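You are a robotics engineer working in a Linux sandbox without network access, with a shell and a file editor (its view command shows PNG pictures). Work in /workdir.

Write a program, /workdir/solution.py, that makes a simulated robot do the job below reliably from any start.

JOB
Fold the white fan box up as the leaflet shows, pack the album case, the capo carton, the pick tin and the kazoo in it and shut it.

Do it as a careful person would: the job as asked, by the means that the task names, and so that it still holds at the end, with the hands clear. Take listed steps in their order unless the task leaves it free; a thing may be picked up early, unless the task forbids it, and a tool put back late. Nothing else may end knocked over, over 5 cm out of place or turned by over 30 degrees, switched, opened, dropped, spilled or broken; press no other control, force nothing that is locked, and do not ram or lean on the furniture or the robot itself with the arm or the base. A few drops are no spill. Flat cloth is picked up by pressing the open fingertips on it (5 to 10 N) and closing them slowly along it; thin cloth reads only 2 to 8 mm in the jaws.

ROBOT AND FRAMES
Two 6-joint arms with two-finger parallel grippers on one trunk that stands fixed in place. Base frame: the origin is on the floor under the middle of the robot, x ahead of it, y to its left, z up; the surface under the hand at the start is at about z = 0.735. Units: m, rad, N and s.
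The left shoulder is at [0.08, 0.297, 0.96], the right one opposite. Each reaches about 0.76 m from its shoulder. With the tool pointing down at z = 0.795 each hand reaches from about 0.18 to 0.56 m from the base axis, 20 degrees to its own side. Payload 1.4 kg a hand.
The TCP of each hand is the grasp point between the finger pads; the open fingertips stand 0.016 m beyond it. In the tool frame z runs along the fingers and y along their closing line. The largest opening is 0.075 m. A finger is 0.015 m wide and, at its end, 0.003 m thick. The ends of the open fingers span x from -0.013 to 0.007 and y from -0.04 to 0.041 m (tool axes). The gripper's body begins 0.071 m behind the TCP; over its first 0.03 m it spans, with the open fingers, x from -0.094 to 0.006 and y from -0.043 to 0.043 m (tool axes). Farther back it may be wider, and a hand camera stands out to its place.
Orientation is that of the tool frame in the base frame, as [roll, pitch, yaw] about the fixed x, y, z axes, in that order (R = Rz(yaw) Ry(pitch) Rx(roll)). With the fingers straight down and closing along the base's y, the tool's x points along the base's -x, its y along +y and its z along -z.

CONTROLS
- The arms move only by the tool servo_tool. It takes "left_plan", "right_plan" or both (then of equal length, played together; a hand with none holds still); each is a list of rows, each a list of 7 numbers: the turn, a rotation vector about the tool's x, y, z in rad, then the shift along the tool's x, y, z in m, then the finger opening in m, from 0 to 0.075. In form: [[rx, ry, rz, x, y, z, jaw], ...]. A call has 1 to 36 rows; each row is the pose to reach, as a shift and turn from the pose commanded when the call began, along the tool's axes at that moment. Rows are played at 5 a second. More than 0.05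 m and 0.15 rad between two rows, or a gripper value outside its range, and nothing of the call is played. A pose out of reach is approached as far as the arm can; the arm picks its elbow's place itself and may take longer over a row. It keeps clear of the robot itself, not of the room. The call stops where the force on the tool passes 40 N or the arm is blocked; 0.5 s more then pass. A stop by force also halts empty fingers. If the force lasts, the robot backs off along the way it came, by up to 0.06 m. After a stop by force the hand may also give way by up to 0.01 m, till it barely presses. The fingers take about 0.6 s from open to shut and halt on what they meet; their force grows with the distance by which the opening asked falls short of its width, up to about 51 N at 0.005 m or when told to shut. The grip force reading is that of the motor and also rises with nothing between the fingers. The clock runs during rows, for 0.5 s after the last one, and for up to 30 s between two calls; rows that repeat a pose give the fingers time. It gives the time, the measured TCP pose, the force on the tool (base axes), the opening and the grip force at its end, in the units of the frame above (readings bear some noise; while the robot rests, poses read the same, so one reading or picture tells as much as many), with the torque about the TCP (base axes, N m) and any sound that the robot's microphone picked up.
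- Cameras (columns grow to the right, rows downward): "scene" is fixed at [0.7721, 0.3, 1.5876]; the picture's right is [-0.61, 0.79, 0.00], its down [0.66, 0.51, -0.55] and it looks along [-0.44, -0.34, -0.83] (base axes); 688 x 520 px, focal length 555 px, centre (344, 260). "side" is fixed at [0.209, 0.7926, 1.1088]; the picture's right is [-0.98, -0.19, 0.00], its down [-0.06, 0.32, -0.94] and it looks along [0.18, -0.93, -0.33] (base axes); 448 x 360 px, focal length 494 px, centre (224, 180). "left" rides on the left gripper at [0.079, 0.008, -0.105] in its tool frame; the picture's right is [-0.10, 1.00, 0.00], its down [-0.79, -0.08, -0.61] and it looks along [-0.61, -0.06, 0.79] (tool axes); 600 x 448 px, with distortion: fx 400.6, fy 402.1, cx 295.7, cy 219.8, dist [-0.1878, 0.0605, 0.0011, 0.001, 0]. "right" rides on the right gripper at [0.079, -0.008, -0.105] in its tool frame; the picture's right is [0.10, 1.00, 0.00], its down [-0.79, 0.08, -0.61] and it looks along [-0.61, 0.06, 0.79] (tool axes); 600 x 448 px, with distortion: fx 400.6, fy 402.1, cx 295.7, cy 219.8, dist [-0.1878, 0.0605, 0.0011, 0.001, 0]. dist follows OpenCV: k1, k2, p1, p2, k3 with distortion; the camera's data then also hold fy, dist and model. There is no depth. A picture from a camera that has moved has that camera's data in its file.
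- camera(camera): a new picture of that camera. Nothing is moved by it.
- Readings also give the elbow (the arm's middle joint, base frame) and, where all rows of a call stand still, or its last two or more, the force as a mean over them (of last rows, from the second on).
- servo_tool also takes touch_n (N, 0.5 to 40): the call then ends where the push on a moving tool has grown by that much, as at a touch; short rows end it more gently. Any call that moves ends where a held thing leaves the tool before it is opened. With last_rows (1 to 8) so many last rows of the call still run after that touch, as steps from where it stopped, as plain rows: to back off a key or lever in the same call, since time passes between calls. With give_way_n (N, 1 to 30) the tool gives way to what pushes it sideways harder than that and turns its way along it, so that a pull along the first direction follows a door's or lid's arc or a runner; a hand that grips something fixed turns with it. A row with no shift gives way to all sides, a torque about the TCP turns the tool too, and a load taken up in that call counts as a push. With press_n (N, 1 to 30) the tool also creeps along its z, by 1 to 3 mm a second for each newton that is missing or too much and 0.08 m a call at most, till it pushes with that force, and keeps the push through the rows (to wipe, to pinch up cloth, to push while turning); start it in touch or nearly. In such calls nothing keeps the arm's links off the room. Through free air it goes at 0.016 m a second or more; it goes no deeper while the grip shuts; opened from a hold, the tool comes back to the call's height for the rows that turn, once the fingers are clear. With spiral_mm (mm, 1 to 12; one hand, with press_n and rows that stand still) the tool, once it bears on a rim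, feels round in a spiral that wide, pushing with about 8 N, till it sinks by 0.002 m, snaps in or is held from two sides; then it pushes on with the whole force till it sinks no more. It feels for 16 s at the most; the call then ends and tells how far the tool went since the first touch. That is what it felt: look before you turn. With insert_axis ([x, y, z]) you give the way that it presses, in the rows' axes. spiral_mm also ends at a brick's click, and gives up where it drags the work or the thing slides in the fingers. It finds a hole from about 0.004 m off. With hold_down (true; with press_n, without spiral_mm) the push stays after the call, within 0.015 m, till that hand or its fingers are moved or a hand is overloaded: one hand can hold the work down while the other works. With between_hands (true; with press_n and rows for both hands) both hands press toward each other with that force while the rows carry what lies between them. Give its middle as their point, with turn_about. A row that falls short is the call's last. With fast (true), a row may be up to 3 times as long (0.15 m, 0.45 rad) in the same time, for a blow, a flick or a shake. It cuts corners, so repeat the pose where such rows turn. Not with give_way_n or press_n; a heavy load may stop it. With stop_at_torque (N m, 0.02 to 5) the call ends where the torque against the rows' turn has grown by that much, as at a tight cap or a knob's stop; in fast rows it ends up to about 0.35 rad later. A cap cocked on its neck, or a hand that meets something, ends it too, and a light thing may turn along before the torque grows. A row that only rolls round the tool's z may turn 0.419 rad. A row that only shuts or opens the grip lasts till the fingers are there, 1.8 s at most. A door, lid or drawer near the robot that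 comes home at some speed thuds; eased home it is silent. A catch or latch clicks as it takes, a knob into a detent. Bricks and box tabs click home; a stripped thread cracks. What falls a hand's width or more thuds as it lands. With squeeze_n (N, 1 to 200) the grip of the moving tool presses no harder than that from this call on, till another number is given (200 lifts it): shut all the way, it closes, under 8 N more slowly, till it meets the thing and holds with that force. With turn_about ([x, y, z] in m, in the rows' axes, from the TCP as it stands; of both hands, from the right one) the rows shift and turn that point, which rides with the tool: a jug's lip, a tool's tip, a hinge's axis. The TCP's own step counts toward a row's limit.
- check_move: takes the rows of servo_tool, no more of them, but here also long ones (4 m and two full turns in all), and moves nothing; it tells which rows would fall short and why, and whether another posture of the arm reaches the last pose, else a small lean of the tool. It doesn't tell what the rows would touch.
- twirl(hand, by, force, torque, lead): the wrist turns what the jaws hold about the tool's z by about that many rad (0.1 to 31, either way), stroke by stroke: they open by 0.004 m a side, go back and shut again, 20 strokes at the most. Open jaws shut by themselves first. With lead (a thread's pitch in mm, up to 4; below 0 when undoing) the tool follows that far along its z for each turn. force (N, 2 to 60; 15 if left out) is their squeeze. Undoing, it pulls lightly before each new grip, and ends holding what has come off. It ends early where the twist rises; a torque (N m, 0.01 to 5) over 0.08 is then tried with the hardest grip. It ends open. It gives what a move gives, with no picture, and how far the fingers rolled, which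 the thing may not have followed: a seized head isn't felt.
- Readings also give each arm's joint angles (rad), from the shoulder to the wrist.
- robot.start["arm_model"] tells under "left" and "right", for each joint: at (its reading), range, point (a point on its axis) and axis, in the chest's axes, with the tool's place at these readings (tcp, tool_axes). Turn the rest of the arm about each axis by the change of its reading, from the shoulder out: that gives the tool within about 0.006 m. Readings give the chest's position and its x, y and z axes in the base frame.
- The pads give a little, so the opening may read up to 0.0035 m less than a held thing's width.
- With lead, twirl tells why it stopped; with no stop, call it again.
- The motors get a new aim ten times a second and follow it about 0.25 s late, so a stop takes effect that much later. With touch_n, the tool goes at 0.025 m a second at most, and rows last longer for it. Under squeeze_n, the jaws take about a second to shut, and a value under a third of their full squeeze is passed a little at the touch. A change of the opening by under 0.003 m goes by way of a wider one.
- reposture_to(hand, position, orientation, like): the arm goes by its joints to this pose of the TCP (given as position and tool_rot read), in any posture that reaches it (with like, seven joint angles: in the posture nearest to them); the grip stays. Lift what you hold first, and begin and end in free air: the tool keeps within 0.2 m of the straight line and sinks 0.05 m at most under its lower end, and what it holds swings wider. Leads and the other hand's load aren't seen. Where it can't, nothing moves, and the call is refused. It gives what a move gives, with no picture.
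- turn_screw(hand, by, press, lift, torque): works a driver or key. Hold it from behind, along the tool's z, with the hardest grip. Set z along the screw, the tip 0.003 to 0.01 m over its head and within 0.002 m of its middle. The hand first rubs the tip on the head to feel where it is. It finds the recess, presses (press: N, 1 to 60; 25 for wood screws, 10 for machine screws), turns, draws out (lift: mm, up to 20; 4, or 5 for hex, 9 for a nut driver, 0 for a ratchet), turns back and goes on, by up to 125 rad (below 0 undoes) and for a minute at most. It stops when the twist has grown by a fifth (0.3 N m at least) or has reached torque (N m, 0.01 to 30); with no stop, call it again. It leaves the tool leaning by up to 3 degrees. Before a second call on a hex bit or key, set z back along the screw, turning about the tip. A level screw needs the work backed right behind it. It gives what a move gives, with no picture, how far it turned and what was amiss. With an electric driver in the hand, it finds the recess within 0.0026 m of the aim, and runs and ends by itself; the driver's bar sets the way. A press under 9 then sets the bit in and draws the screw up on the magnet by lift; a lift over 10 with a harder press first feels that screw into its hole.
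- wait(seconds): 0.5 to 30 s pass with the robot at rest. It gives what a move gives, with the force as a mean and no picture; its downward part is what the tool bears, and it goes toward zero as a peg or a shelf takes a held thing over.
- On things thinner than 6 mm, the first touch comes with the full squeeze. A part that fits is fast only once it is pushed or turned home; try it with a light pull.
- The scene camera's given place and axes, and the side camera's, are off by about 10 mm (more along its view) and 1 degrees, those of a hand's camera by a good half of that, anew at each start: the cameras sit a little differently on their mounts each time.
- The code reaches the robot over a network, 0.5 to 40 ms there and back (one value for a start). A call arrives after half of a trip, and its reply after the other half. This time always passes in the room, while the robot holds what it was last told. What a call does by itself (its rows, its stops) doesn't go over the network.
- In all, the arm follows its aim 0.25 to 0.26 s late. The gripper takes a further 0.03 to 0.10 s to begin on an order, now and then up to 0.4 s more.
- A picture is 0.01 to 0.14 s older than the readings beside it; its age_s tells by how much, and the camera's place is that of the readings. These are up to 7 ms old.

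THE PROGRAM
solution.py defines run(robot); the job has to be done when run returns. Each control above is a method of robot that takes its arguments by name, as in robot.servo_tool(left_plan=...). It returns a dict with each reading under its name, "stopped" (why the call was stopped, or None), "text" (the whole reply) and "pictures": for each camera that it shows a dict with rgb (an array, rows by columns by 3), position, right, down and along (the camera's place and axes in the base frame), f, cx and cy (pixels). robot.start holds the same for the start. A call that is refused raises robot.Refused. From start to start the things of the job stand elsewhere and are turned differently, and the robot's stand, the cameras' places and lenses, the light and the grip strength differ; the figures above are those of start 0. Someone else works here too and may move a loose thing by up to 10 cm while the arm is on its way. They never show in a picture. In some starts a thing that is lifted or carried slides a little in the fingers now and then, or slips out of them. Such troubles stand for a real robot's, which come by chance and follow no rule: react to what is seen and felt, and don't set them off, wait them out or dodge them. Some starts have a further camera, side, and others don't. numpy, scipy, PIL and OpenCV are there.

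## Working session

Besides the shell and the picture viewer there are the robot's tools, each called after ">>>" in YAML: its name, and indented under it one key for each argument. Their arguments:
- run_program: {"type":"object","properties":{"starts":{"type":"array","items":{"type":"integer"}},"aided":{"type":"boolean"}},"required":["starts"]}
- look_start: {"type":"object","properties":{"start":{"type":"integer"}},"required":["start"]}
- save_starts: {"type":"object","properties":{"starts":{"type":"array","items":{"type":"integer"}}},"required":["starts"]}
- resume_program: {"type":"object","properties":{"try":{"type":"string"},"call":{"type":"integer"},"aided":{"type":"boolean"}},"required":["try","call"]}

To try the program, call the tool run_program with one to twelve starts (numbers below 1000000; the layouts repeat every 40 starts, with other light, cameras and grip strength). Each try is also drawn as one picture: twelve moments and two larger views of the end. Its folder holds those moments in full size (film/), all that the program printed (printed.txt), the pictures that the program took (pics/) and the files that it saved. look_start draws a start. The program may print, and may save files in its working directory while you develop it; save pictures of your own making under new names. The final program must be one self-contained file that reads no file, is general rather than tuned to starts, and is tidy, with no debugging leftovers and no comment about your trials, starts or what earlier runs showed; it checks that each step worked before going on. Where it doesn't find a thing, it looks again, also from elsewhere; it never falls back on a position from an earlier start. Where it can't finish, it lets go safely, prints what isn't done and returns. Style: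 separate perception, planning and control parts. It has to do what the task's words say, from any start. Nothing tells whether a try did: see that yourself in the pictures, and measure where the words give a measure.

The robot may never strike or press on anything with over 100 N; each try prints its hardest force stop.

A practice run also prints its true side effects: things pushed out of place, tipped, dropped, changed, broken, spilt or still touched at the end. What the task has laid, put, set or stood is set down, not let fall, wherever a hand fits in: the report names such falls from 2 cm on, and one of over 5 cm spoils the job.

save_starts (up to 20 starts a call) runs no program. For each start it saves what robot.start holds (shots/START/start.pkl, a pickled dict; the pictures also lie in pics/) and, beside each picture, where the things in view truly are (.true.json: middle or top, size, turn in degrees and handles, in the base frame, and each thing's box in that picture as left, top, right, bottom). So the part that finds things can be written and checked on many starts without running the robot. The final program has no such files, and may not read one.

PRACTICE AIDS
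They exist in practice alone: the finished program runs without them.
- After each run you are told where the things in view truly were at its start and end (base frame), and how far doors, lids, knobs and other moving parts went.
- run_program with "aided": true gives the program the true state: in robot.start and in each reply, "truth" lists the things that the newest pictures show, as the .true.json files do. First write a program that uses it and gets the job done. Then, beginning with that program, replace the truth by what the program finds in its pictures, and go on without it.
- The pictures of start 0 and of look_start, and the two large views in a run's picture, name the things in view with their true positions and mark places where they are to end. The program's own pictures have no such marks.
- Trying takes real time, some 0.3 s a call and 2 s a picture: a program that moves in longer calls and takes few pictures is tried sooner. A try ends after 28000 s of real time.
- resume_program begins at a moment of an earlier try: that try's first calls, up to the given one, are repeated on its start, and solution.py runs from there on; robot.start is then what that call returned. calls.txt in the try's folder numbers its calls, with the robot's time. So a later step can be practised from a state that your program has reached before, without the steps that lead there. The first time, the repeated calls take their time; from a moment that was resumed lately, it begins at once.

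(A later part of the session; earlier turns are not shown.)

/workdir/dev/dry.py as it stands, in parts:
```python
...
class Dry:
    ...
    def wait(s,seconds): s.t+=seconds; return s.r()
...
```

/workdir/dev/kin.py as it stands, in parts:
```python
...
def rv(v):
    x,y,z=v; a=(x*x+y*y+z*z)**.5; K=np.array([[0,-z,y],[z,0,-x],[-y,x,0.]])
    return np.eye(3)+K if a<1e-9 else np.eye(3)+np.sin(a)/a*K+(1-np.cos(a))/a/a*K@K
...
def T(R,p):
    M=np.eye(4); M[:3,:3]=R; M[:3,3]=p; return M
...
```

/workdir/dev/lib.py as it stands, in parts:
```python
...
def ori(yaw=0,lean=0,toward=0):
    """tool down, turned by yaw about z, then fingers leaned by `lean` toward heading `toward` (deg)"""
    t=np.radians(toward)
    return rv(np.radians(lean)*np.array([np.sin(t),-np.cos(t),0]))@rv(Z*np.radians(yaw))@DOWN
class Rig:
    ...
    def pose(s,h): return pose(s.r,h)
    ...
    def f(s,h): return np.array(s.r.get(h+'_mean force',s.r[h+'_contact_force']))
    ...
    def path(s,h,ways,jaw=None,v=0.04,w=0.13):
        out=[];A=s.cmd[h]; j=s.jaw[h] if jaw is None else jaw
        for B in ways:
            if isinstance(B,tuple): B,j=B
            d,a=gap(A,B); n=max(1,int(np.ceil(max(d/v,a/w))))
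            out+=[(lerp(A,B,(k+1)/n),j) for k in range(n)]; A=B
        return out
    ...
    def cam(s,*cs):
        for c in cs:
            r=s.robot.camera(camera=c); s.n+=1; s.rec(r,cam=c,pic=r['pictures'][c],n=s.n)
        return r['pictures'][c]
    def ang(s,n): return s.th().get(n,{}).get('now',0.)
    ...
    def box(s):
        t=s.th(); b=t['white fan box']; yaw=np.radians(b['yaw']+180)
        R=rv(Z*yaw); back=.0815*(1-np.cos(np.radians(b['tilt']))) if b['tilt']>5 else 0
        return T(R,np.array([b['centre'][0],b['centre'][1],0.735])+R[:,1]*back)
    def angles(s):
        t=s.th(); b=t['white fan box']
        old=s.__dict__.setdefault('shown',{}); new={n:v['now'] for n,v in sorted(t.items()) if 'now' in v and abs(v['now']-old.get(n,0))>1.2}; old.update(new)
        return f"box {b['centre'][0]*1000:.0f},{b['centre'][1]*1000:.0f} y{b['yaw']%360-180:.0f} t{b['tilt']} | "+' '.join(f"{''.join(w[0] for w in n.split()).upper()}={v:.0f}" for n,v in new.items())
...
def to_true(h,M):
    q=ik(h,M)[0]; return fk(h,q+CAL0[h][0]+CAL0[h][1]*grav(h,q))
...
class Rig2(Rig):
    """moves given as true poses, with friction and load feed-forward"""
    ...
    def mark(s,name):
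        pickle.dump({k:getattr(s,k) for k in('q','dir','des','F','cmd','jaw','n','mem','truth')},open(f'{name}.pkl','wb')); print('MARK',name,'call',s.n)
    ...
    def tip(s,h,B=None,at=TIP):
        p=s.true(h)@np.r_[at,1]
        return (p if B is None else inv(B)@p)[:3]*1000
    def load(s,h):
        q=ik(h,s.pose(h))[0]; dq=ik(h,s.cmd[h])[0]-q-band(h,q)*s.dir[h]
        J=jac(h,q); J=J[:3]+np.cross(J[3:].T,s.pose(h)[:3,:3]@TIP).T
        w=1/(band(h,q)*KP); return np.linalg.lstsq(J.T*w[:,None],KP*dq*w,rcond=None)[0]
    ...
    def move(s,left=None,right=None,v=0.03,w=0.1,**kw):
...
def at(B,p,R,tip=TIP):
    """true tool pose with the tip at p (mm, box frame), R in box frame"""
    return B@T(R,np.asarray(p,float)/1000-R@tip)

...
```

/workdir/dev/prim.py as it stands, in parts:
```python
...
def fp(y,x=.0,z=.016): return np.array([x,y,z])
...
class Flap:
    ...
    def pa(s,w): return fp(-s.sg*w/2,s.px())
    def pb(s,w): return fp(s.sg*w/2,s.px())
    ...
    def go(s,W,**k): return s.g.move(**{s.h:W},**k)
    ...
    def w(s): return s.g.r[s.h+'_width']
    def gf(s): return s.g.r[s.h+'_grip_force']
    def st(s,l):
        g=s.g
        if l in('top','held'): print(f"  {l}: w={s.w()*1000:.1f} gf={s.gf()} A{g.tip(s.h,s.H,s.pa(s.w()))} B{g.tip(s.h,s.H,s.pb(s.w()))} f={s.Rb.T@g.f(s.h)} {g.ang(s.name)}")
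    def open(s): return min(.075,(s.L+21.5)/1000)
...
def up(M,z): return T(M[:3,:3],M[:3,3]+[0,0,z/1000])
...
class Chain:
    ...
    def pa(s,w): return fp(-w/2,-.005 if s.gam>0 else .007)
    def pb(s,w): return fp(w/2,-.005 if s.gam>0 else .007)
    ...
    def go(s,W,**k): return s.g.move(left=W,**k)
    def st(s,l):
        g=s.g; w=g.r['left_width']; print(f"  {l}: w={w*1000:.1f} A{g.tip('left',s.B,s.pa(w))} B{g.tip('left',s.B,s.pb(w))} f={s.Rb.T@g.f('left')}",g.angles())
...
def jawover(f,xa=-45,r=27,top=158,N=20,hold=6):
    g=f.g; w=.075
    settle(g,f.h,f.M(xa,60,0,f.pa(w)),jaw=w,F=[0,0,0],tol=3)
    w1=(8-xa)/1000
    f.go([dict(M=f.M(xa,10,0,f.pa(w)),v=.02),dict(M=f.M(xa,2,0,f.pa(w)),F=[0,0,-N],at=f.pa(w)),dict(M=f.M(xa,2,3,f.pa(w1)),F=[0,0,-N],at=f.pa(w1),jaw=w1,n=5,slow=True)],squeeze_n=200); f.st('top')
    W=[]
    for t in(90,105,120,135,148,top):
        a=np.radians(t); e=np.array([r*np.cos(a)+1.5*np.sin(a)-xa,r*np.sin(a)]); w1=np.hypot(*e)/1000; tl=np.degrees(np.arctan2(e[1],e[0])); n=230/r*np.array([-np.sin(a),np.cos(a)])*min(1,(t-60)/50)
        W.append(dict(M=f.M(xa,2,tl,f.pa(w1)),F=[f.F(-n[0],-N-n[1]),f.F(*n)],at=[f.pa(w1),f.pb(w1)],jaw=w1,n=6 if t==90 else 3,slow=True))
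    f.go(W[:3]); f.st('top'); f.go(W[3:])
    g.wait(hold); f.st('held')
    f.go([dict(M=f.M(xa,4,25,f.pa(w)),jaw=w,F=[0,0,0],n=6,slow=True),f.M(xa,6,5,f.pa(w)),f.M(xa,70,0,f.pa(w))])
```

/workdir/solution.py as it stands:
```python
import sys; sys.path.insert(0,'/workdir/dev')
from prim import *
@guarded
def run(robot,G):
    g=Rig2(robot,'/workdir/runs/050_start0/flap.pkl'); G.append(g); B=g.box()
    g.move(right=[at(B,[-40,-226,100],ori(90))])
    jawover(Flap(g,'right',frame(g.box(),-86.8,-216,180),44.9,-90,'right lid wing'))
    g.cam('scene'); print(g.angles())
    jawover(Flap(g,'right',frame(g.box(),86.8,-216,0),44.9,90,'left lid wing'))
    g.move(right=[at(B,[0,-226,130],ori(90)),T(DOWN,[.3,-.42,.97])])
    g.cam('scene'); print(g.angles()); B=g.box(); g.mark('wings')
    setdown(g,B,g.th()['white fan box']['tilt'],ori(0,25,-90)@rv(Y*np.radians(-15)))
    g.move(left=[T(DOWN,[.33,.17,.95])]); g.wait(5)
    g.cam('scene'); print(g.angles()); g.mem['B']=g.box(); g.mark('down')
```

>>> resume_program:
  try: "050_start0"
  call: 289
  aided: true

```text
start 0: the program ran to its end; ended at 772 s after 23 calls; force stops 0; side effects: none; picture: runs/052_start0/film.png
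truly, at the start (base frame, m): white fan box middle [0.335, -0.064, 0.736], turned -172.0 degrees; album case middle [0.357, 0.255, 0.754], turned -84.0 degrees; white fan box inside top [0.335, -0.066, 0.738], turned -172.0 degrees; capo carton middle [0.432, 0.265, 0.755], turned -81.0 degrees; pick tin middle [0.279, 0.245, 0.753], turned -87.0 degrees; kazoo middle [0.501, 0.274, 0.756], turned -86.0 degrees; white fan box right side middle [0.218, -0.081, 0.736], turned to 0.0 degrees (shut 90.0, open 0.0); white fan box front wall middle [0.32, 0.043, 0.736], turned to -0.0 degrees (shut 90.0, open 0.0); white fan box right front ear middle [0.203, 0.026, 0.736], turned to -0.0 degrees (shut 90.0, open 0.0); white fan box wall top middle [0.316, 0.073, 0.736], turned to -0.0 degrees (shut 90.0, open 0.0); white fan box inner wall middle [0.312, 0.102, 0.736], turned to 0.0 degrees (shut 90.0, open 0.0); white fan box right back ear middle [0.233, -0.187, 0.736], turned to 0.0 degrees (shut 90.0, open 0.0); white fan box back wall middle [0.35, -0.171, 0.736], turned to -0.0 degrees (shut 90.0, open 0.0); white fan box left side middle [0.452, -0.048, 0.736], turned to 0.0 degrees (shut 90.0, open 0.0); white fan box left front ear middle [0.437, 0.059, 0.736], turned to -0.0 degrees (shut 90.0, open 0.0); goods board middle [0.39, 0.259, 0.739], turned -82.0 degrees
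truly, at the end (base frame, m): white fan box middle [0.391, -0.066, 0.736], turned -180.0 degrees; album case middle [0.357, 0.255, 0.754], turned -84.0 degrees; white fan box inside top [0.391, -0.067, 0.738], turned -180.0 degrees; capo carton middle [0.432, 0.265, 0.755], turned -81.0 degrees; pick tin middle [0.279, 0.245, 0.753], turned -87.0 degrees; kazoo middle [0.501, 0.274, 0.756], turned -86.0 degrees; white fan box lid flap middle [0.393, -0.315, 0.873], turned to 66.1 degrees (shut 90.0, open 0.0); white fan box right lid wing middle [0.297, -0.248, 0.826], turned to 65.2 degrees (shut 90.0, open 0.0); white fan box wall top middle [0.39, 0.013, 0.79], turned to 82.3 degrees (shut 90.0, open 0.0); goods board middle [0.39, 0.259, 0.739], turned -82.0 degrees; white fan box front wall middle [0.39, 0.016, 0.763], turned to 89.5 degrees (shut 90.0, open 0.0); white fan box lid middle [0.392, -0.255, 0.808], turned to -0.3 degrees (shut 90.0, open 0.0); white fan box left lid wing middle [0.478, -0.246, 0.827], turned to 93.1 degrees (shut 90.0, open 0.0); white fan box right side middle [0.299, -0.066, 0.763], turned to 88.8 degrees (shut 90.0, open 0.0); white fan box left side middle [0.483, -0.065, 0.763], turned to 88.8 degrees (shut 90.0, open 0.0); white fan box right back ear middle [0.329, -0.147, 0.764], turned to 83.9 degrees (shut 90.0, open 0.0)
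truly, parts that move: white fan box right side turns from 90 (shut) to 0 (open) degrees: 0 at the start, 0 to 88.8 on the way, 88.8 at the end; white fan box front wall turns from 90 (shut) to 0 (open) degrees: -0 at the start, -0 to 89.5 on the way, 89.5 at the end; white fan box right front ear turns from 90 (shut) to 0 (open) degrees: -0 at the start, -0 to -0 on the way, -0 at the end; white fan box wall top turns from 90 (shut) to 0 (open) degrees: -0 at the start, -0 to 82.3 on the way, 82.3 at the end; white fan box inner wall turns from 90 (shut) to 0 (open) degrees: 0 at the start, 0 to 0 on the way, 0 at the end; white fan box right back ear turns from 90 (shut) to 0 (open) degrees: 0 at the start, 0 to 83.9 on the way, 83.9 at the end; white fan box back wall turns from 90 (shut) to 0 (open) degrees: -0 at the start, -0 to 33.9 on the way, 33.9 at the end; white fan box left side turns from 90 (shut) to 0 (open) degrees: 0 at the start, 0 to 88.8 on the way, 88.8 at the end
  top: w=53.2 gf=0.1 A[-39.5   2.8   3.5] B[13.5  2.7  7.5] f=[ 1.4 -1.4 24. ] 70.1
  top: w=40.5 gf=4.3 A[-9.3  3.3  2.5] B[20.   3.  30.5] f=[ 6.3  1.6 13.8] 75.6
  held: w=25.9 gf=7.6 A[-1.6  2.7 13.6] B[19.2  2.4 29.1] f=[ 1.7 -0.3 17.5] 73.8
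box 391,-78 y0 t31 | BW=32 FW=90 IW=97 LBE=90 LFE=90 LLW=64 LS=89 LF=66 RBE=83 RFE=90 RLW=65 RS=89 WT=82
  top: w=53.2 gf=0.8 A[-45.4   0.2   1.7] B[7.7 0.1 4.4] f=[ 1.2  0.1 18.5] 87.5
  top: w=39.4 gf=0.0 A[-47.   -1.7   1.1] B[-14.9  -2.   24.1] f=[-2.8  0.6 24.4] 126.1
  held: w=22.4 gf=0.0 A[-41.5  -2.5   4.6] B[-21.5  -2.6  14.8] f=[-2.6  1.  21.9] 157.6
box 391,-78 y0 t31 | LLW=93
MARK wings call 305
box 391,-66 y0 t0 | BW=34
box 391,-66 y0 t0 | 
MARK down call 312
```

```bash
cd /workdir; ls runs/052_start0/film; python3 - <<'E'
import sys; sys.path.insert(0,'dev')
from prim import *
np.set_printoptions(precision=1)
L=pickle.load(open('runs/052_start0/log.pkl','rb'))
for l in L[:9]:
    r=l['r']
    if 'right_position' not in r: continue
    t={x['name'][14:]:x for x in l['truth']}
    M=to_true('right',pose(r,'right')); w=r['right_width']
    print(r['time'],'tcp',M[:3,3]*1000,'z',np.round(M[:3,2],2).tolist(),'cmd',l['cmd']['right'][:3,3]*1000,'w%.0f'%(w*1000),r['right_contact_force'],t['right lid wing']['pivot'],t['right lid wing']['now'],t['']['yaw'],t['']['tilt'],t['lid']['centre'])
E
```

```text
00_705s.png
01_705s.png
02_705s.png
03_705s.png
04_729s.png
05_729s.png
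06_756s.png
07_756s.png
08_772s.png
09_772s.png
10_772s.png
11_772s.png
708.5 tcp [ 333.4 -291.3  851.3] z [-0.0, -0.0, -1.0] cmd [ 330.4 -289.   852. ] w30 [3.1, -0.4, -0.2] [0.287, -0.277, 0.737] 64.7 -91.0 0 [0.374, -0.28, 0.737]
710.0 tcp [ 292.8 -281.7  809.4] z [0.0, -0.0, -1.0] cmd [ 288.9 -279.8  810.7] w74 [0.6, 0.0, 0.1] [0.287, -0.277, 0.737] 64.7 -91.0 0 [0.374, -0.28, 0.737]
713.1 tcp [ 298.2 -283.7  755.2] z [-0.08, -0.02, -1.0] cmd [ 268.2 -274.9  733. ] w53 [-1.4, 1.4, 24.0] [0.287, -0.277, 0.736] 70.1 -91.0 0 [0.374, -0.28, 0.736]
717.3 tcp [ 293.7 -283.4  761.3] z [-0.69, 0.02, -0.73] cmd [ 349.7 -271.5  710.4] w40 [-6.4, -1.4, 13.8] [0.287, -0.277, 0.736] 75.6 -91.0 0 [0.373, -0.28, 0.736]
719.7 tcp [ 288.9 -283.2  767.7] z [-0.59, 0.03, -0.81] cmd [ 349.1 -270.9  720.9] w26 [-0.7, 1.5, 19.0] [0.287, -0.277, 0.736] 73.9 -91.0 0 [0.374, -0.28, 0.736]
726.2 tcp [ 288.7 -282.8  767.7] z [-0.59, 0.02, -0.81] cmd [ 349.1 -270.9  720.9] w26 [-0.7, -0.4, 17.4] [0.287, -0.277, 0.736] 73.8 -91.0 0 [0.374, -0.28, 0.736]
729.3 tcp [ 296.9 -283.8  821.1] z [-0.0, -0.0, -1.0] cmd [ 293.9 -278.5  824.5] w75 [0.8, 0.5, -0.6] [0.305, -0.278, 0.737] 65.3 -91.0 0 [0.392, -0.277, 0.737]
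729.3 tcp [ 296.9 -283.8  821.1] z [-0.0, -0.0, -1.0] cmd [ 293.9 -278.5  824.5] w75 [0.8, 0.5, -0.6] [0.305, -0.278, 0.737] 65.3 -91.0 0 [0.392, -0.277, 0.737]
731.7 tcp [ 469.  -282.5  809.7] z [-0.0, -0.01, -1.0] cmd [ 468.3 -284.8  808.3] w75 [-3.0, -0.3, -0.4] [0.305, -0.278, 0.737] 65.3 -91.0 0 [0.392, -0.277, 0.737]
```

```bash
cd /workdir; python3 - <<'E'
s=open('/workdir/dev/prim.py').read()
a=s.rindex("    w1=(8-xa)/1000"); b=s.rindex("    W=[]\n    for t in(90,105")
s=s[:a]+"""    w1=(2-xa)/1000
    f.go([dict(M=f.M(xa,10,0,f.pa(w)),v=.02),dict(M=f.M(xa,2,0,f.pa(w)),F=[0,0,-N],at=f.pa(w))],squeeze_n=9)
    f.go([dict(M=f.M(xa,2,2,f.pa(w1)),F=[0,0,-N],at=f.pa(w1),jaw=.025,n=7)],squeeze_n=9); f.st('top')
    if type(g.robot).__name__!='Dry':
        xb=g.tip(f.h,f.H,f.pb(f.w()))[0]; f.H=f.H@T(np.eye(3),[(xb-1.5)/1000,0,0]); xa=1.5-f.w()*1000
"""+s[b:]
s=s.replace("f.go(W[:3]); f.st('top')","f.go(W[:3],squeeze_n=200); f.st('top')")
open('/workdir/dev/prim.py','w').write(s)
E
python3 dev/dry.py 0 runs/050_start0/flap.pkl 2>&1 | tail -4
```

```text
dry ok 25 calls 64 s
```

>>> resume_program:
  try: "050_start0"
  call: 289
  aided: true

```text
start 0: the program ran to its end; ended at 776 s after 26 calls; force stops 0; side effects: none; picture: runs/053_start0/film.png
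truly, at the start (base frame, m): white fan box middle [0.335, -0.064, 0.736], turned -172.0 degrees; album case middle [0.357, 0.255, 0.754], turned -84.0 degrees; white fan box inside top [0.335, -0.066, 0.738], turned -172.0 degrees; capo carton middle [0.432, 0.265, 0.755], turned -81.0 degrees; pick tin middle [0.279, 0.245, 0.753], turned -87.0 degrees; kazoo middle [0.501, 0.274, 0.756], turned -86.0 degrees; white fan box right side middle [0.218, -0.081, 0.736], turned to 0.0 degrees (shut 90.0, open 0.0); white fan box front wall middle [0.32, 0.043, 0.736], turned to -0.0 degrees (shut 90.0, open 0.0); white fan box right front ear middle [0.203, 0.026, 0.736], turned to -0.0 degrees (shut 90.0, open 0.0); white fan box wall top middle [0.316, 0.073, 0.736], turned to -0.0 degrees (shut 90.0, open 0.0); white fan box inner wall middle [0.312, 0.102, 0.736], turned to 0.0 degrees (shut 90.0, open 0.0); white fan box right back ear middle [0.233, -0.187, 0.736], turned to 0.0 degrees (shut 90.0, open 0.0); white fan box back wall middle [0.35, -0.171, 0.736], turned to -0.0 degrees (shut 90.0, open 0.0); white fan box left side middle [0.452, -0.048, 0.736], turned to 0.0 degrees (shut 90.0, open 0.0); white fan box left front ear middle [0.437, 0.059, 0.736], turned to -0.0 degrees (shut 90.0, open 0.0); goods board middle [0.39, 0.259, 0.739], turned -82.0 degrees
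truly, at the end (base frame, m): white fan box middle [0.38, -0.066, 0.736], turned 176.0 degrees; album case middle [0.357, 0.255, 0.754], turned -84.0 degrees; white fan box inside top [0.38, -0.068, 0.738], turned 176.0 degrees; capo carton middle [0.432, 0.265, 0.755], turned -81.0 degrees; pick tin middle [0.279, 0.245, 0.753], turned -87.0 degrees; kazoo middle [0.501, 0.274, 0.756], turned -86.0 degrees; white fan box lid flap middle [0.364, -0.314, 0.874], turned to 66.2 degrees (shut 90.0, open 0.0); white fan box wall top middle [0.385, 0.012, 0.79], turned to 82.3 degrees (shut 90.0, open 0.0); white fan box right lid wing middle [0.28, -0.24, 0.828], turned to 85.6 degrees (shut 90.0, open 0.0); goods board middle [0.39, 0.259, 0.739], turned -82.0 degrees; white fan box lid middle [0.368, -0.255, 0.809], turned to -0.2 degrees (shut 90.0, open 0.0); white fan box front wall middle [0.385, 0.016, 0.763], turned to 89.5 degrees (shut 90.0, open 0.0); white fan box left lid wing middle [0.462, -0.253, 0.827], turned to 68.6 degrees (shut 90.0, open 0.0); white fan box right side middle [0.288, -0.06, 0.763], turned to 88.8 degrees (shut 90.0, open 0.0); white fan box left side middle [0.471, -0.072, 0.763], turned to 88.8 degrees (shut 90.0, open 0.0); white fan box back wall middle [0.373, -0.169, 0.751], turned to 34.2 degrees (shut 90.0, open 0.0)
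truly, parts that move: white fan box right side turns from 90 (shut) to 0 (open) degrees: 0 at the start, 0 to 88.8 on the way, 88.8 at the end; white fan box front wall turns from 90 (shut) to 0 (open) degrees: -0 at the start, -0 to 89.5 on the way, 89.5 at the end; white fan box right front ear turns from 90 (shut) to 0 (open) degrees: -0 at the start, -0 to -0 on the way, -0 at the end; white fan box wall top turns from 90 (shut) to 0 (open) degrees: -0 at the start, -0 to 82.3 on the way, 82.3 at the end; white fan box inner wall turns from 90 (shut) to 0 (open) degrees: 0 at the start, 0 to 0 on the way, 0 at the end; white fan box right back ear turns from 90 (shut) to 0 (open) degrees: 0 at the start, 0 to 84 on the way, 84 at the end; white fan box back wall turns from 90 (shut) to 0 (open) degrees: -0 at the start, -0 to 34.2 on the way, 34.2 at the end; white fan box left side turns from 90 (shut) to 0 (open) degrees: 0 at the start, 0 to 88.8 on the way, 88.8 at the end
  top: w=36.7 gf=2.6 A[-40.2   2.7   3.3] B[-3.5  2.7  4.9] f=[ 2.4 -0.6 23. ] 92.9
  top: w=32.1 gf=0.0 A[-28.2   2.9   1.9] B[-6.6  3.  25.7] f=[ 2.8  0.5 18.2] 121.8
  held: w=14.3 gf=0.0 A[-24.    2.2   1.8] B[-14.    2.2  12.1] f=[ 1.6  0.  14.6] 144.3
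box 381,-81 y-2 t32 | BW=32 FW=90 IW=97 LBE=90 LFE=90 LLW=64 LS=89 LF=66 RBE=84 RFE=90 RLW=86 RS=89 WT=82
  top: w=50.2 gf=8.6 A[-45.   -0.2   2. ] B[ 5.2 -0.3  4. ] f=[ 3.5  1.  18.5] 92.8
  top: w=42.9 gf=0.0 A[-38.8  -0.    4.4] B[-3.8 -0.6 29.3] f=[ 2.9 -1.4 14.6] 101.8
  held: w=26.2 gf=0.6 A[-35.1  -1.6   4.4] B[-11.5  -2.   15.7] f=[ 0.1  0.2 17.6] 117.4
box 379,-79 y-4 t32 | LLW=69
MARK wings call 308
box 380,-66 y-4 t0 | BW=34
box 380,-66 y-4 t0 | 
MARK down call 315
```

```bash
cd /workdir; python3 - <<'E'
s=open('/workdir/dev/prim.py').read()
s=s.replace("xa=1.5-f.w()*1000\n","xa=1.5-f.w()*1000; g.jaw[f.h]=f.w()\n")
s+='''
def shut(g,B,b0,ur=-20,ul=0,rr=58):
    Rb=B[:3,:3]; k=fp(.004,.001); kl=fp(-.004,.001); RR=lambda l:ori(0,l,90)@rv(Y*np.radians(-20)); RL=lambda l:ori(0,l,-90)@rv(Y*np.radians(-18))
    A=lambda:' '.join(f'{n[:6]}={g.ang(n):.0f}' for n in('back wall','lid','lid flap','left lid wing','right lid wing'))+' '+g.angles().split('|')[0]
    def corner(b,d=30):
        a=np.radians(b); return at(B,[ur,-81.5-206*np.cos(a)+d*.48,1.5+206*np.sin(a)-d*.87],RR(45),k)
    def face(al,r,b=90,l=45,F=0,Fv=0):
        a=np.radians(b); H=np.array([ur,-81.5-53.7*np.cos(a),1.5+53.7*np.sin(a)]); c=np.radians(b+al); d=np.array([0,-np.cos(c),np.sin(c)]); n=np.array([0,np.sin(c),np.cos(c)])
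        return dict(M=at(B,H+r*d-1.5*n,RR(l),k),F=Rb@(F*n+Fv*Y),at=k)
    M0=corner(b0); M1=T(M0[:3,:3],M0[:3,3]-Rb@[0,.035,0]); H=lambda z:at(B,[ul,25+max(0,z-10)*.5,z],RL(33),fp(0,.003))
    g.move(right=[dict(M=up(M1,40),jaw=.002,F=[0,0,0])],left=[dict(M=H(90),jaw=.002,F=[0,0,0])])
    g.move(right=[dict(M=M1,v=.02)],left=[dict(M=H(10),v=.02),dict(M=H(2),F=[0,0,-10],at=fp(0,.003))]); print('ready',A())
    g.move(right=[dict(M=corner(b),v=.015) for b in np.arange(b0,62,7)]); print('up',A())
    g.move(right=[dict(face(0,120,b,F=1),v=.015) for b in(70,80,90)]); print('90',A())
    g.move(right=[dict(face(al,r,F=220/r),v=.012) for al,r in((5,110),(12,95),(20,80),(27,68),(33,rr))]); print('33',A())
    g.move(left=[dict(F=[0,0,0]),H(70),at(B,[ul,125,80],RL(20),kl)]); print('free',A())
    for al in(45,55,65):
        g.move(right=[dict(face(al,rr,l=40,F=220/rr),n=4)]); print(al,A(),g.tip('right',B,k))
    g.mark('half')
    L=lambda v,z,l=16:at(B,[ul,v,z],RL(l),kl)
    g.move(left=[L(112,72,12)])
    for v,z in((90,66),(78,62),(67,61)):
        g.move(left=[dict(M=L(v,z),F=Rb@[0,-(100-v)*.09,0],at=kl,n=4)]); print('tuck',v,A(),g.tip('left',B,kl))
    for al in(71,77):
        g.move(right=[dict(face(al,rr,l=40,F=220/rr+1.5),n=4)]); print(al,A(),g.tip('right',B,k),g.tip('left',B,kl))
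    g.move(left=[dict(M=L(85,66),F=[0,0,0],n=3),L(110,100)]); print('clear',A())
    g.move(right=[dict(face(90,rr,l=35,F=12),n=8)]); print('shut',A(),g.tip('right',B,k))
    g.wait(8); g.move(right=[dict(F=[0,0,0]),up(g.des['right'],80)]); print('off',A())
    for i in range(2): g.wait(15); print('later',A())
'''
open('/workdir/dev/prim.py','w').write(s)
E
cat >> solution.py <<'E'
    if type(robot).__name__!='Dry' and min(g.ang('left lid wing'),g.ang('right lid wing'))<84: return
    shut(g,g.box(),g.ang('back wall') or 34); g.cam('scene')
E
python3 dev/dry.py 0 runs/050_start0/flap.pkl 2>&1 | tail -6
```

```text
call 329 arm 0.124 ('L0', 'R0') plate 0.009 (2, 'right')
call 331 arm 0.117 ('L0', 'R0') plate 0.019 (2, 'right')
dry ok 47 calls 132 s
```

```bash
cd /workdir; sed -i 's/def shut(g,B,b0,ur=-20/def shut(g,B,b0,ur=5/' dev/prim.py; python3 dev/dry.py 0 runs/050_start0/flap.pkl 2>&1 | tail -6
```

```text
dry ok 47 calls 132 s
```

>>> resume_program:
  try: "050_start0"
  call: 289
  aided: true

```text
start 0: the program ran to its end; ended at 777 s after 27 calls; force stops 0; side effects: none; picture: runs/054_start0/film.png
truly, at the start (base frame, m): white fan box middle [0.335, -0.064, 0.736], turned -172.0 degrees; album case middle [0.357, 0.255, 0.754], turned -84.0 degrees; white fan box inside top [0.335, -0.066, 0.738], turned -172.0 degrees; capo carton middle [0.432, 0.265, 0.755], turned -81.0 degrees; pick tin middle [0.279, 0.245, 0.753], turned -87.0 degrees; kazoo middle [0.501, 0.274, 0.756], turned -86.0 degrees; white fan box right side middle [0.218, -0.081, 0.736], turned to 0.0 degrees (shut 90.0, open 0.0); white fan box front wall middle [0.32, 0.043, 0.736], turned to -0.0 degrees (shut 90.0, open 0.0); white fan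 box right front ear middle [0.203, 0.026, 0.736], turned to -0.0 degrees (shut 90.0, open 0.0); white fan box wall top middle [0.316, 0.073, 0.736], turned to -0.0 degrees (shut 90.0, open 0.0); white fan box inner wall middle [0.312, 0.102, 0.736], turned to 0.0 degrees (shut 90.0, open 0.0); white fan box right back ear middle [0.233, -0.187, 0.736], turned to 0.0 degrees (shut 90.0, open 0.0); white fan box back wall middle [0.35, -0.171, 0.736], turned to -0.0 degrees (shut 90.0, open 0.0); white fan box left side middle [0.452, -0.048, 0.736], turned to 0.0 degrees (shut 90.0, open 0.0); white fan box left front ear middle [0.437, 0.059, 0.736], turned to -0.0 degrees (shut 90.0, open 0.0); goods board middle [0.39, 0.259, 0.739], turned -82.0 degrees
truly, at the end (base frame, m): white fan box middle [0.382, -0.068, 0.736], turned 178.0 degrees; album case middle [0.357, 0.255, 0.754], turned -84.0 degrees; white fan box inside top [0.382, -0.069, 0.738], turned 178.0 degrees; capo carton middle [0.432, 0.265, 0.755], turned -81.0 degrees; pick tin middle [0.279, 0.245, 0.753], turned -87.0 degrees; kazoo middle [0.501, 0.274, 0.756], turned -86.0 degrees; white fan box lid flap middle [0.374, -0.316, 0.874], turned to 66.3 degrees (shut 90.0, open 0.0); white fan box right lid wing middle [0.286, -0.245, 0.828], turned to 79.4 degrees (shut 90.0, open 0.0); white fan box wall top middle [0.384, 0.011, 0.79], turned to 82.3 degrees (shut 90.0, open 0.0); goods board middle [0.39, 0.259, 0.739], turned -82.0 degrees; white fan box lid middle [0.376, -0.256, 0.81], turned to -0.3 degrees (shut 90.0, open 0.0); white fan box front wall middle [0.385, 0.014, 0.763], turned to 89.5 degrees (shut 90.0, open 0.0); white fan box left lid wing middle [0.463, -0.25, 0.828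], turned to 90.6 degrees (shut 90.0, open 0.0); white fan box right side middle [0.29, -0.065, 0.763], turned to 88.8 degrees (shut 90.0, open 0.0); white fan box left side middle [0.474, -0.071, 0.763], turned to 88.8 degrees (shut 90.0, open 0.0); white fan box back wall middle [0.379, -0.171, 0.752], turned to 34.5 degrees (shut 90.0, open 0.0)
truly, parts that move: white fan box right side turns from 90 (shut) to 0 (open) degrees: 0 at the start, 0 to 88.8 on the way, 88.8 at the end; white fan box front wall turns from 90 (shut) to 0 (open) degrees: -0 at the start, -0 to 89.5 on the way, 89.5 at the end; white fan box right front ear turns from 90 (shut) to 0 (open) degrees: -0 at the start, -0 to -0 on the way, -0 at the end; white fan box wall top turns from 90 (shut) to 0 (open) degrees: -0 at the start, -0 to 82.3 on the way, 82.3 at the end; white fan box inner wall turns from 90 (shut) to 0 (open) degrees: 0 at the start, 0 to 0 on the way, 0 at the end; white fan box right back ear turns from 90 (shut) to 0 (open) degrees: 0 at the start, 0 to 84 on the way, 84 at the end; white fan box back wall turns from 90 (shut) to 0 (open) degrees: -0 at the start, -0 to 34.5 on the way, 34.5 at the end; white fan box left side turns from 90 (shut) to 0 (open) degrees: 0 at the start, 0 to 88.8 on the way, 88.8 at the end
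  top: w=44.8 gf=0.1 A[-39.9   2.3   3.3] B[4.8 2.2 5.7] f=[ 2.8 -2.  26.3] 80.2
  top: w=38.3 gf=0.0 A[-39.9   2.4   2.1] B[-9.8  2.7 25.9] f=[ 1.5 -0.1 19.8] 112.0
  held: w=21.9 gf=0.3 A[-37.4   1.1   2.5] B[-18.4   1.3  13.3] f=[-1.2 -0.2 16.6] 134.8
box 381,-81 y-2 t32 | BW=32 FW=90 IW=97 LBE=90 LFE=90 LLW=64 LS=89 LF=66 RBE=84 RFE=90 RLW=80 RS=89 WT=82
  top: w=50.5 gf=8.9 A[-45.6   0.    1.9] B[ 4.8 -0.1  3.9] f=[ 3.  -0.1 18.5] 92.5
  top: w=43.5 gf=0.0 A[-49.   -1.4   4. ] B[-12.8  -1.8  28.1] f=[-2.4  0.6 23.6] 119.3
  held: w=26.2 gf=0.0 A[-45.7  -2.3   4.1] B[-21.6  -2.5  14.4] f=[-2.2  1.4 22.8] 153.7
box 382,-81 y-2 t32 | LLW=91
MARK wings call 308
box 382,-68 y-2 t0 | BW=34
box 382,-68 y-2 t0 | 
MARK down call 316
```

```bash
cd /workdir; python3 - <<'E'
s=open('/workdir/dev/prim.py').read()
s=s.replace("jaw=.025,n=7)],squeeze_n=9); f.st('top')\n","""jaw=.025,n=7)],squeeze_n=9)
    for k in range(4):
        if f.gf()>6: break
        f.go([dict(n=3)],squeeze_n=9)
    f.st('top')
""")
open('/workdir/dev/prim.py','w').write(s)
E
python3 dev/dry.py 0 runs/050_start0/flap.pkl 2>&1 | tail -3
```

```text
dry ok 47 calls 132 s
```

>>> resume_program:
  try: "050_start0"
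  call: 289
  aided: true

```text
start 0: the program ran to its end; ended at 850 s after 49 calls; force stops 0; side effects: fan box lid is still touched; picture: runs/055_start0/film.png
truly, at the start (base frame, m): white fan box middle [0.335, -0.064, 0.736], turned -172.0 degrees; album case middle [0.357, 0.255, 0.754], turned -84.0 degrees; white fan box inside top [0.335, -0.066, 0.738], turned -172.0 degrees; capo carton middle [0.432, 0.265, 0.755], turned -81.0 degrees; pick tin middle [0.279, 0.245, 0.753], turned -87.0 degrees; kazoo middle [0.501, 0.274, 0.756], turned -86.0 degrees; white fan box right side middle [0.218, -0.081, 0.736], turned to 0.0 degrees (shut 90.0, open 0.0); white fan box front wall middle [0.32, 0.043, 0.736], turned to -0.0 degrees (shut 90.0, open 0.0); white fan box right front ear middle [0.203, 0.026, 0.736], turned to -0.0 degrees (shut 90.0, open 0.0); white fan box wall top middle [0.316, 0.073, 0.736], turned to -0.0 degrees (shut 90.0, open 0.0); white fan box inner wall middle [0.312, 0.102, 0.736], turned to 0.0 degrees (shut 90.0, open 0.0); white fan box right back ear middle [0.233, -0.187, 0.736], turned to 0.0 degrees (shut 90.0, open 0.0); white fan box back wall middle [0.35, -0.171, 0.736], turned to -0.0 degrees (shut 90.0, open 0.0); white fan box left side middle [0.452, -0.048, 0.736], turned to 0.0 degrees (shut 90.0, open 0.0); white fan box left front ear middle [0.437, 0.059, 0.736], turned to -0.0 degrees (shut 90.0, open 0.0); goods board middle [0.39, 0.259, 0.739], turned -82.0 degrees
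truly, at the end (base frame, m): white fan box middle [0.387, 0.052, 0.736], turned -180.0 degrees; album case middle [0.357, 0.255, 0.754], turned -84.0 degrees; white fan box inside top [0.387, 0.05, 0.738], turned -180.0 degrees; capo carton middle [0.432, 0.265, 0.755], turned -81.0 degrees; pick tin middle [0.279, 0.245, 0.753], turned -87.0 degrees; kazoo middle [0.501, 0.274, 0.756], turned -86.0 degrees; white fan box lid middle [0.387, -0.081, 0.854], turned to 15.8 degrees (shut 90.0, open 0.0); white fan box lid flap middle [0.387, -0.087, 0.942], turned to 65.7 degrees (shut 90.0, open 0.0); white fan box right lid wing middle [0.3, -0.063, 0.863], turned to 90.2 degrees (shut 90.0, open 0.0); white fan box wall top middle [0.386, 0.131, 0.79], turned to 90.3 degrees (shut 90.0, open 0.0); white fan box left lid wing middle [0.475, -0.062, 0.863], turned to 89.5 degrees (shut 90.0, open 0.0); white fan box front wall middle [0.386, 0.134, 0.763], turned to 89.5 degrees (shut 90.0, open 0.0); white fan box right side middle [0.295, 0.052, 0.763], turned to 89.2 degrees (shut 90.0, open 0.0); white fan box back wall middle [0.387, -0.044, 0.759], turned to 56.9 degrees (shut 90.0, open 0.0); white fan box left side middle [0.479, 0.053, 0.763], turned to 89.2 degrees (shut 90.0, open 0.0); white fan box left back ear middle [0.45, -0.026, 0.763], turned to 90.0 degrees (shut 90.0, open 0.0)
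truly, parts that move: white fan box right side turns from 90 (shut) to 0 (open) degrees: 0 at the start, 0 to 89.2 on the way, 89.2 at the end; white fan box front wall turns from 90 (shut) to 0 (open) degrees: -0 at the start, -0 to 90.5 on the way, 89.5 at the end; white fan box right front ear turns from 90 (shut) to 0 (open) degrees: -0 at the start, -0 to -0 on the way, -0 at the end; white fan box wall top turns from 90 (shut) to 0 (open) degrees: -0 at the start, -0 to 90.3 on the way, 90.3 at the end; white fan box inner wall turns from 90 (shut) to 0 (open) degrees: 0 at the start, 0 to 0 on the way, 0 at the end; white fan box right back ear turns from 90 (shut) to 0 (open) degrees: 0 at the start, 0 to 89.9 on the way, 87.2 at the end; white fan box back wall turns from 90 (shut) to 0 (open) degrees: -0 at the start, -0 to 90.5 on the way, 56.9 at the end; white fan box left side turns from 90 (shut) to 0 (open) degrees: 0 at the start, 0 to 89.2 on the way, 89.2 at the end
  top: w=35.9 gf=12.1 A[-40.    2.9   3.5] B[-4.1  2.9  4.9] f=[ 0.4 -1.5 22.7] 94.4
  top: w=31.6 gf=0.1 A[-31.7   3.1   1.9] B[-10.5   3.2  25.3] f=[ 1.7  0.5 17.2] 126.5
  held: w=14.6 gf=0.1 A[-30.7   2.7   1.7] B[-20.6   2.8  12.3] f=[-1.3 -0.3 16. ] 152.9
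box 381,-81 y-2 t32 | BW=32 FW=90 IW=97 LBE=90 LFE=90 LLW=64 LS=89 LF=66 RBE=84 RFE=90 RLW=90 RS=89 WT=82
  top: w=50.2 gf=7.0 A[-45.9   0.4   1.9] B[4.3 0.3 3.8] f=[ 1.8  1.4 17.7] 92.4
  top: w=42.9 gf=0.1 A[-47.7  -0.7   3.8] B[-12.1  -1.   27.8] f=[-2.6  0.4 21.7] 119.1
  held: w=26.2 gf=0.0 A[-43.9  -2.1   4.5] B[-19.9  -2.2  15. ] f=[-2.1  1.2 22. ] 152.0
box 381,-81 y-2 t32 | LLW=90
MARK wings call 308
box 382,-68 y-2 t0 | BW=34
box 382,-68 y-2 t0 | 
MARK down call 316
ready back w=34 lid=-0 lid fl=66 left l=90 right =90 box 382,-68 y-2 t0 
up back w=55 lid=1 lid fl=66 left l=90 right =90 box 382,-68 y-2 t0 
90 back w=87 lid=5 lid fl=66 left l=90 right =90 box 382,-68 y-2 t0 
33 back w=90 lid=34 lid fl=66 left l=90 right =90 box 382,-68 y-2 t0 
free back w=90 lid=25 lid fl=66 left l=90 right =90 box 381,-56 y-2 t0 
45 back w=78 lid=19 lid fl=66 left l=90 right =90 box 380,-17 y-1 t0  [  0.9 -38.9  94.7]
55 back w=54 lid=15 lid fl=66 left l=90 right =90 box 381,30 y-2 t0  [ -4.5 -35.4  80.5]
65 back w=54 lid=15 lid fl=66 left l=90 right =90 box 381,31 y-2 t0  [ -5.9 -32.3  69. ]
MARK half call 325
tuck 90 back w=54 lid=15 lid fl=66 left l=90 right =90 box 381,32 y-2 t0  [-0.7 85.4 65.6]
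tuck 78 back w=54 lid=15 lid fl=66 left l=90 right =90 box 381,32 y-2 t0  [ 1.4 69.3 63.6]
tuck 67 back w=54 lid=15 lid fl=66 left l=90 right =90 box 381,32 y-2 t0  [ 1.2 52.4 66.3]
71 back w=52 lid=15 lid fl=66 left l=90 right =90 box 381,32 y-2 t0  [ -9.2 -32.7  58.4] [ 1.3 52.3 66.4]
77 back w=51 lid=15 lid fl=66 left l=90 right =90 box 381,33 y-2 t0  [ -9.8 -33.7  51.5] [ 1.3 52.2 66.4]
clear back w=51 lid=15 lid fl=66 left l=90 right =90 box 381,33 y-2 t0 
shut back w=47 lid=14 lid fl=66 left l=90 right =90 box 381,33 y-2 t0  [-27.2 -51.4  17.3]
off back w=56 lid=16 lid fl=66 left l=90 right =90 box 387,52 y0 t0 
later back w=57 lid=16 lid fl=66 left l=90 right =90 box 387,52 y0 t0 
later back w=57 lid=16 lid fl=66 left l=90 right =90 box 387,52 y0 t0
```

```bash
cd /workdir; cat >> dev/prim.py <<'E'
def shut(g,B,b0,ur=5,ul=0,rr=62):
    Rb=B[:3,:3]; k=fp(.004,.001); kl=fp(-.004,.001); RR=lambda l:ori(0,l,90)@rv(Y*np.radians(-20)); RL=lambda l:ori(0,l,-90)@rv(Y*np.radians(-18))
    A=lambda:' '.join(f'{n}={g.ang(m):.0f}' for n,m in(('BW','back wall'),('L','lid'),('F','lid flap'),('LW','left lid wing'),('RW','right lid wing')))+' '+g.angles().split('|')[0]
    def corner(b,d=30):
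        a=np.radians(b); return at(B,[ur,-81.5-206*np.cos(a)+d*.48,1.5+206*np.sin(a)-d*.87],RR(45),k)
    def face(al,r,b=90,l=45,F=None,drag=.6):
        a=np.radians(b); H=np.array([ur,-81.5-53.7*np.cos(a),1.5+53.7*np.sin(a)]); c=np.radians(b+al); d=np.array([0,-np.cos(c),np.sin(c)]); n=np.array([0,np.sin(c),np.cos(c)])
        F=220/r if F is None else F
        return dict(M=at(B,H+r*d-1.5*n,RR(l),k),F=Rb@(F*(n-min(drag,1/np.tan(np.radians(max(al,1))))*d)),at=k)
    M0=corner(b0); M1=T(M0[:3,:3],M0[:3,3]-Rb@[0,.035,0]); kt=fp(.004,.003); H=lambda z,v=79:at(B,[ul,v,z],RL(45),kt)
    g.move(right=[dict(M=up(M1,40),jaw=.002,F=[0,0,0])],left=[dict(M=H(100),jaw=.002,F=[0,0,0])])
    g.move(right=[dict(M=M1,v=.02)],left=[dict(M=H(64),v=.015),dict(M=H(56),F=[0,0,-12],at=kt)]); print('ready',A(),g.tip('left',B,kt))
    g.move(right=[dict(M=corner(b),v=.015) for b in np.arange(b0,62,7)]+[dict(face(0,120,b,F=1),v=.015) for b in(70,80,90)],left=[dict(F=Rb@[0,-3,-12],at=kt,n=10)]); print('90',A())
    g.move(right=[dict(face(al,r),v=.012) for al,r in((5,112),(12,102),(20,92),(27,84),(35,76))]); print('35',A())
    for al,r in((45,68),(55,rr),(64,rr)):
        g.move(right=[dict(face(al,r,l=40),n=4)]); print(al,A(),g.tip('right',B,k))
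    L=lambda v,z,l=16:at(B,[ul,v,z],RL(l),kl)
    g.move(left=[dict(F=[0,0,0],n=3),H(64,90),H(68,112),L(112,72,12)]); print('free',A()); g.mark('half')
    for v,z in((90,66),(78,62),(67,61)):
        g.move(left=[dict(M=L(v,z),F=Rb@[0,-(100-v)*.09,0],at=kl,n=4)],right=[dict(F=Rb@[0,(100-v)*.07,-4],at=k,n=4)]); print('tuck',v,A(),g.tip('left',B,kl))
    for al in(71,77):
        g.move(right=[dict(face(al,rr,l=40),F=Rb@[0,2,-6],n=4)]); print(al,A(),g.tip('right',B,k),g.tip('left',B,kl))
    g.move(left=[dict(M=L(85,66),F=[0,0,0],n=3),L(110,100)],right=[dict(F=[0,0,-6],at=k,n=3)]); print('clear',A())
    g.move(right=[dict(face(90,rr,l=35,F=12),n=8)]); print('shut',A(),g.tip('right',B,k))
    g.wait(8); g.move(right=[dict(F=[0,0,0]),up(g.des['right'],80)]); print('off',A())
    for i in range(2): g.wait(15); print('later',A())
E
cat > solution.py <<'E'
import sys; sys.path.insert(0,'/workdir/dev')
from prim import *
@guarded
def run(robot,G):
    g=Rig2(robot,'/workdir/runs/055_start0/down.pkl'); G.append(g); B=g.box()
    shut(g,B,34); g.cam('scene')
E
python3 dev/dry.py 0 runs/055_start0/down.pkl 2>&1 | tail -3
```

```text
dry ok 21 calls 68 s
```

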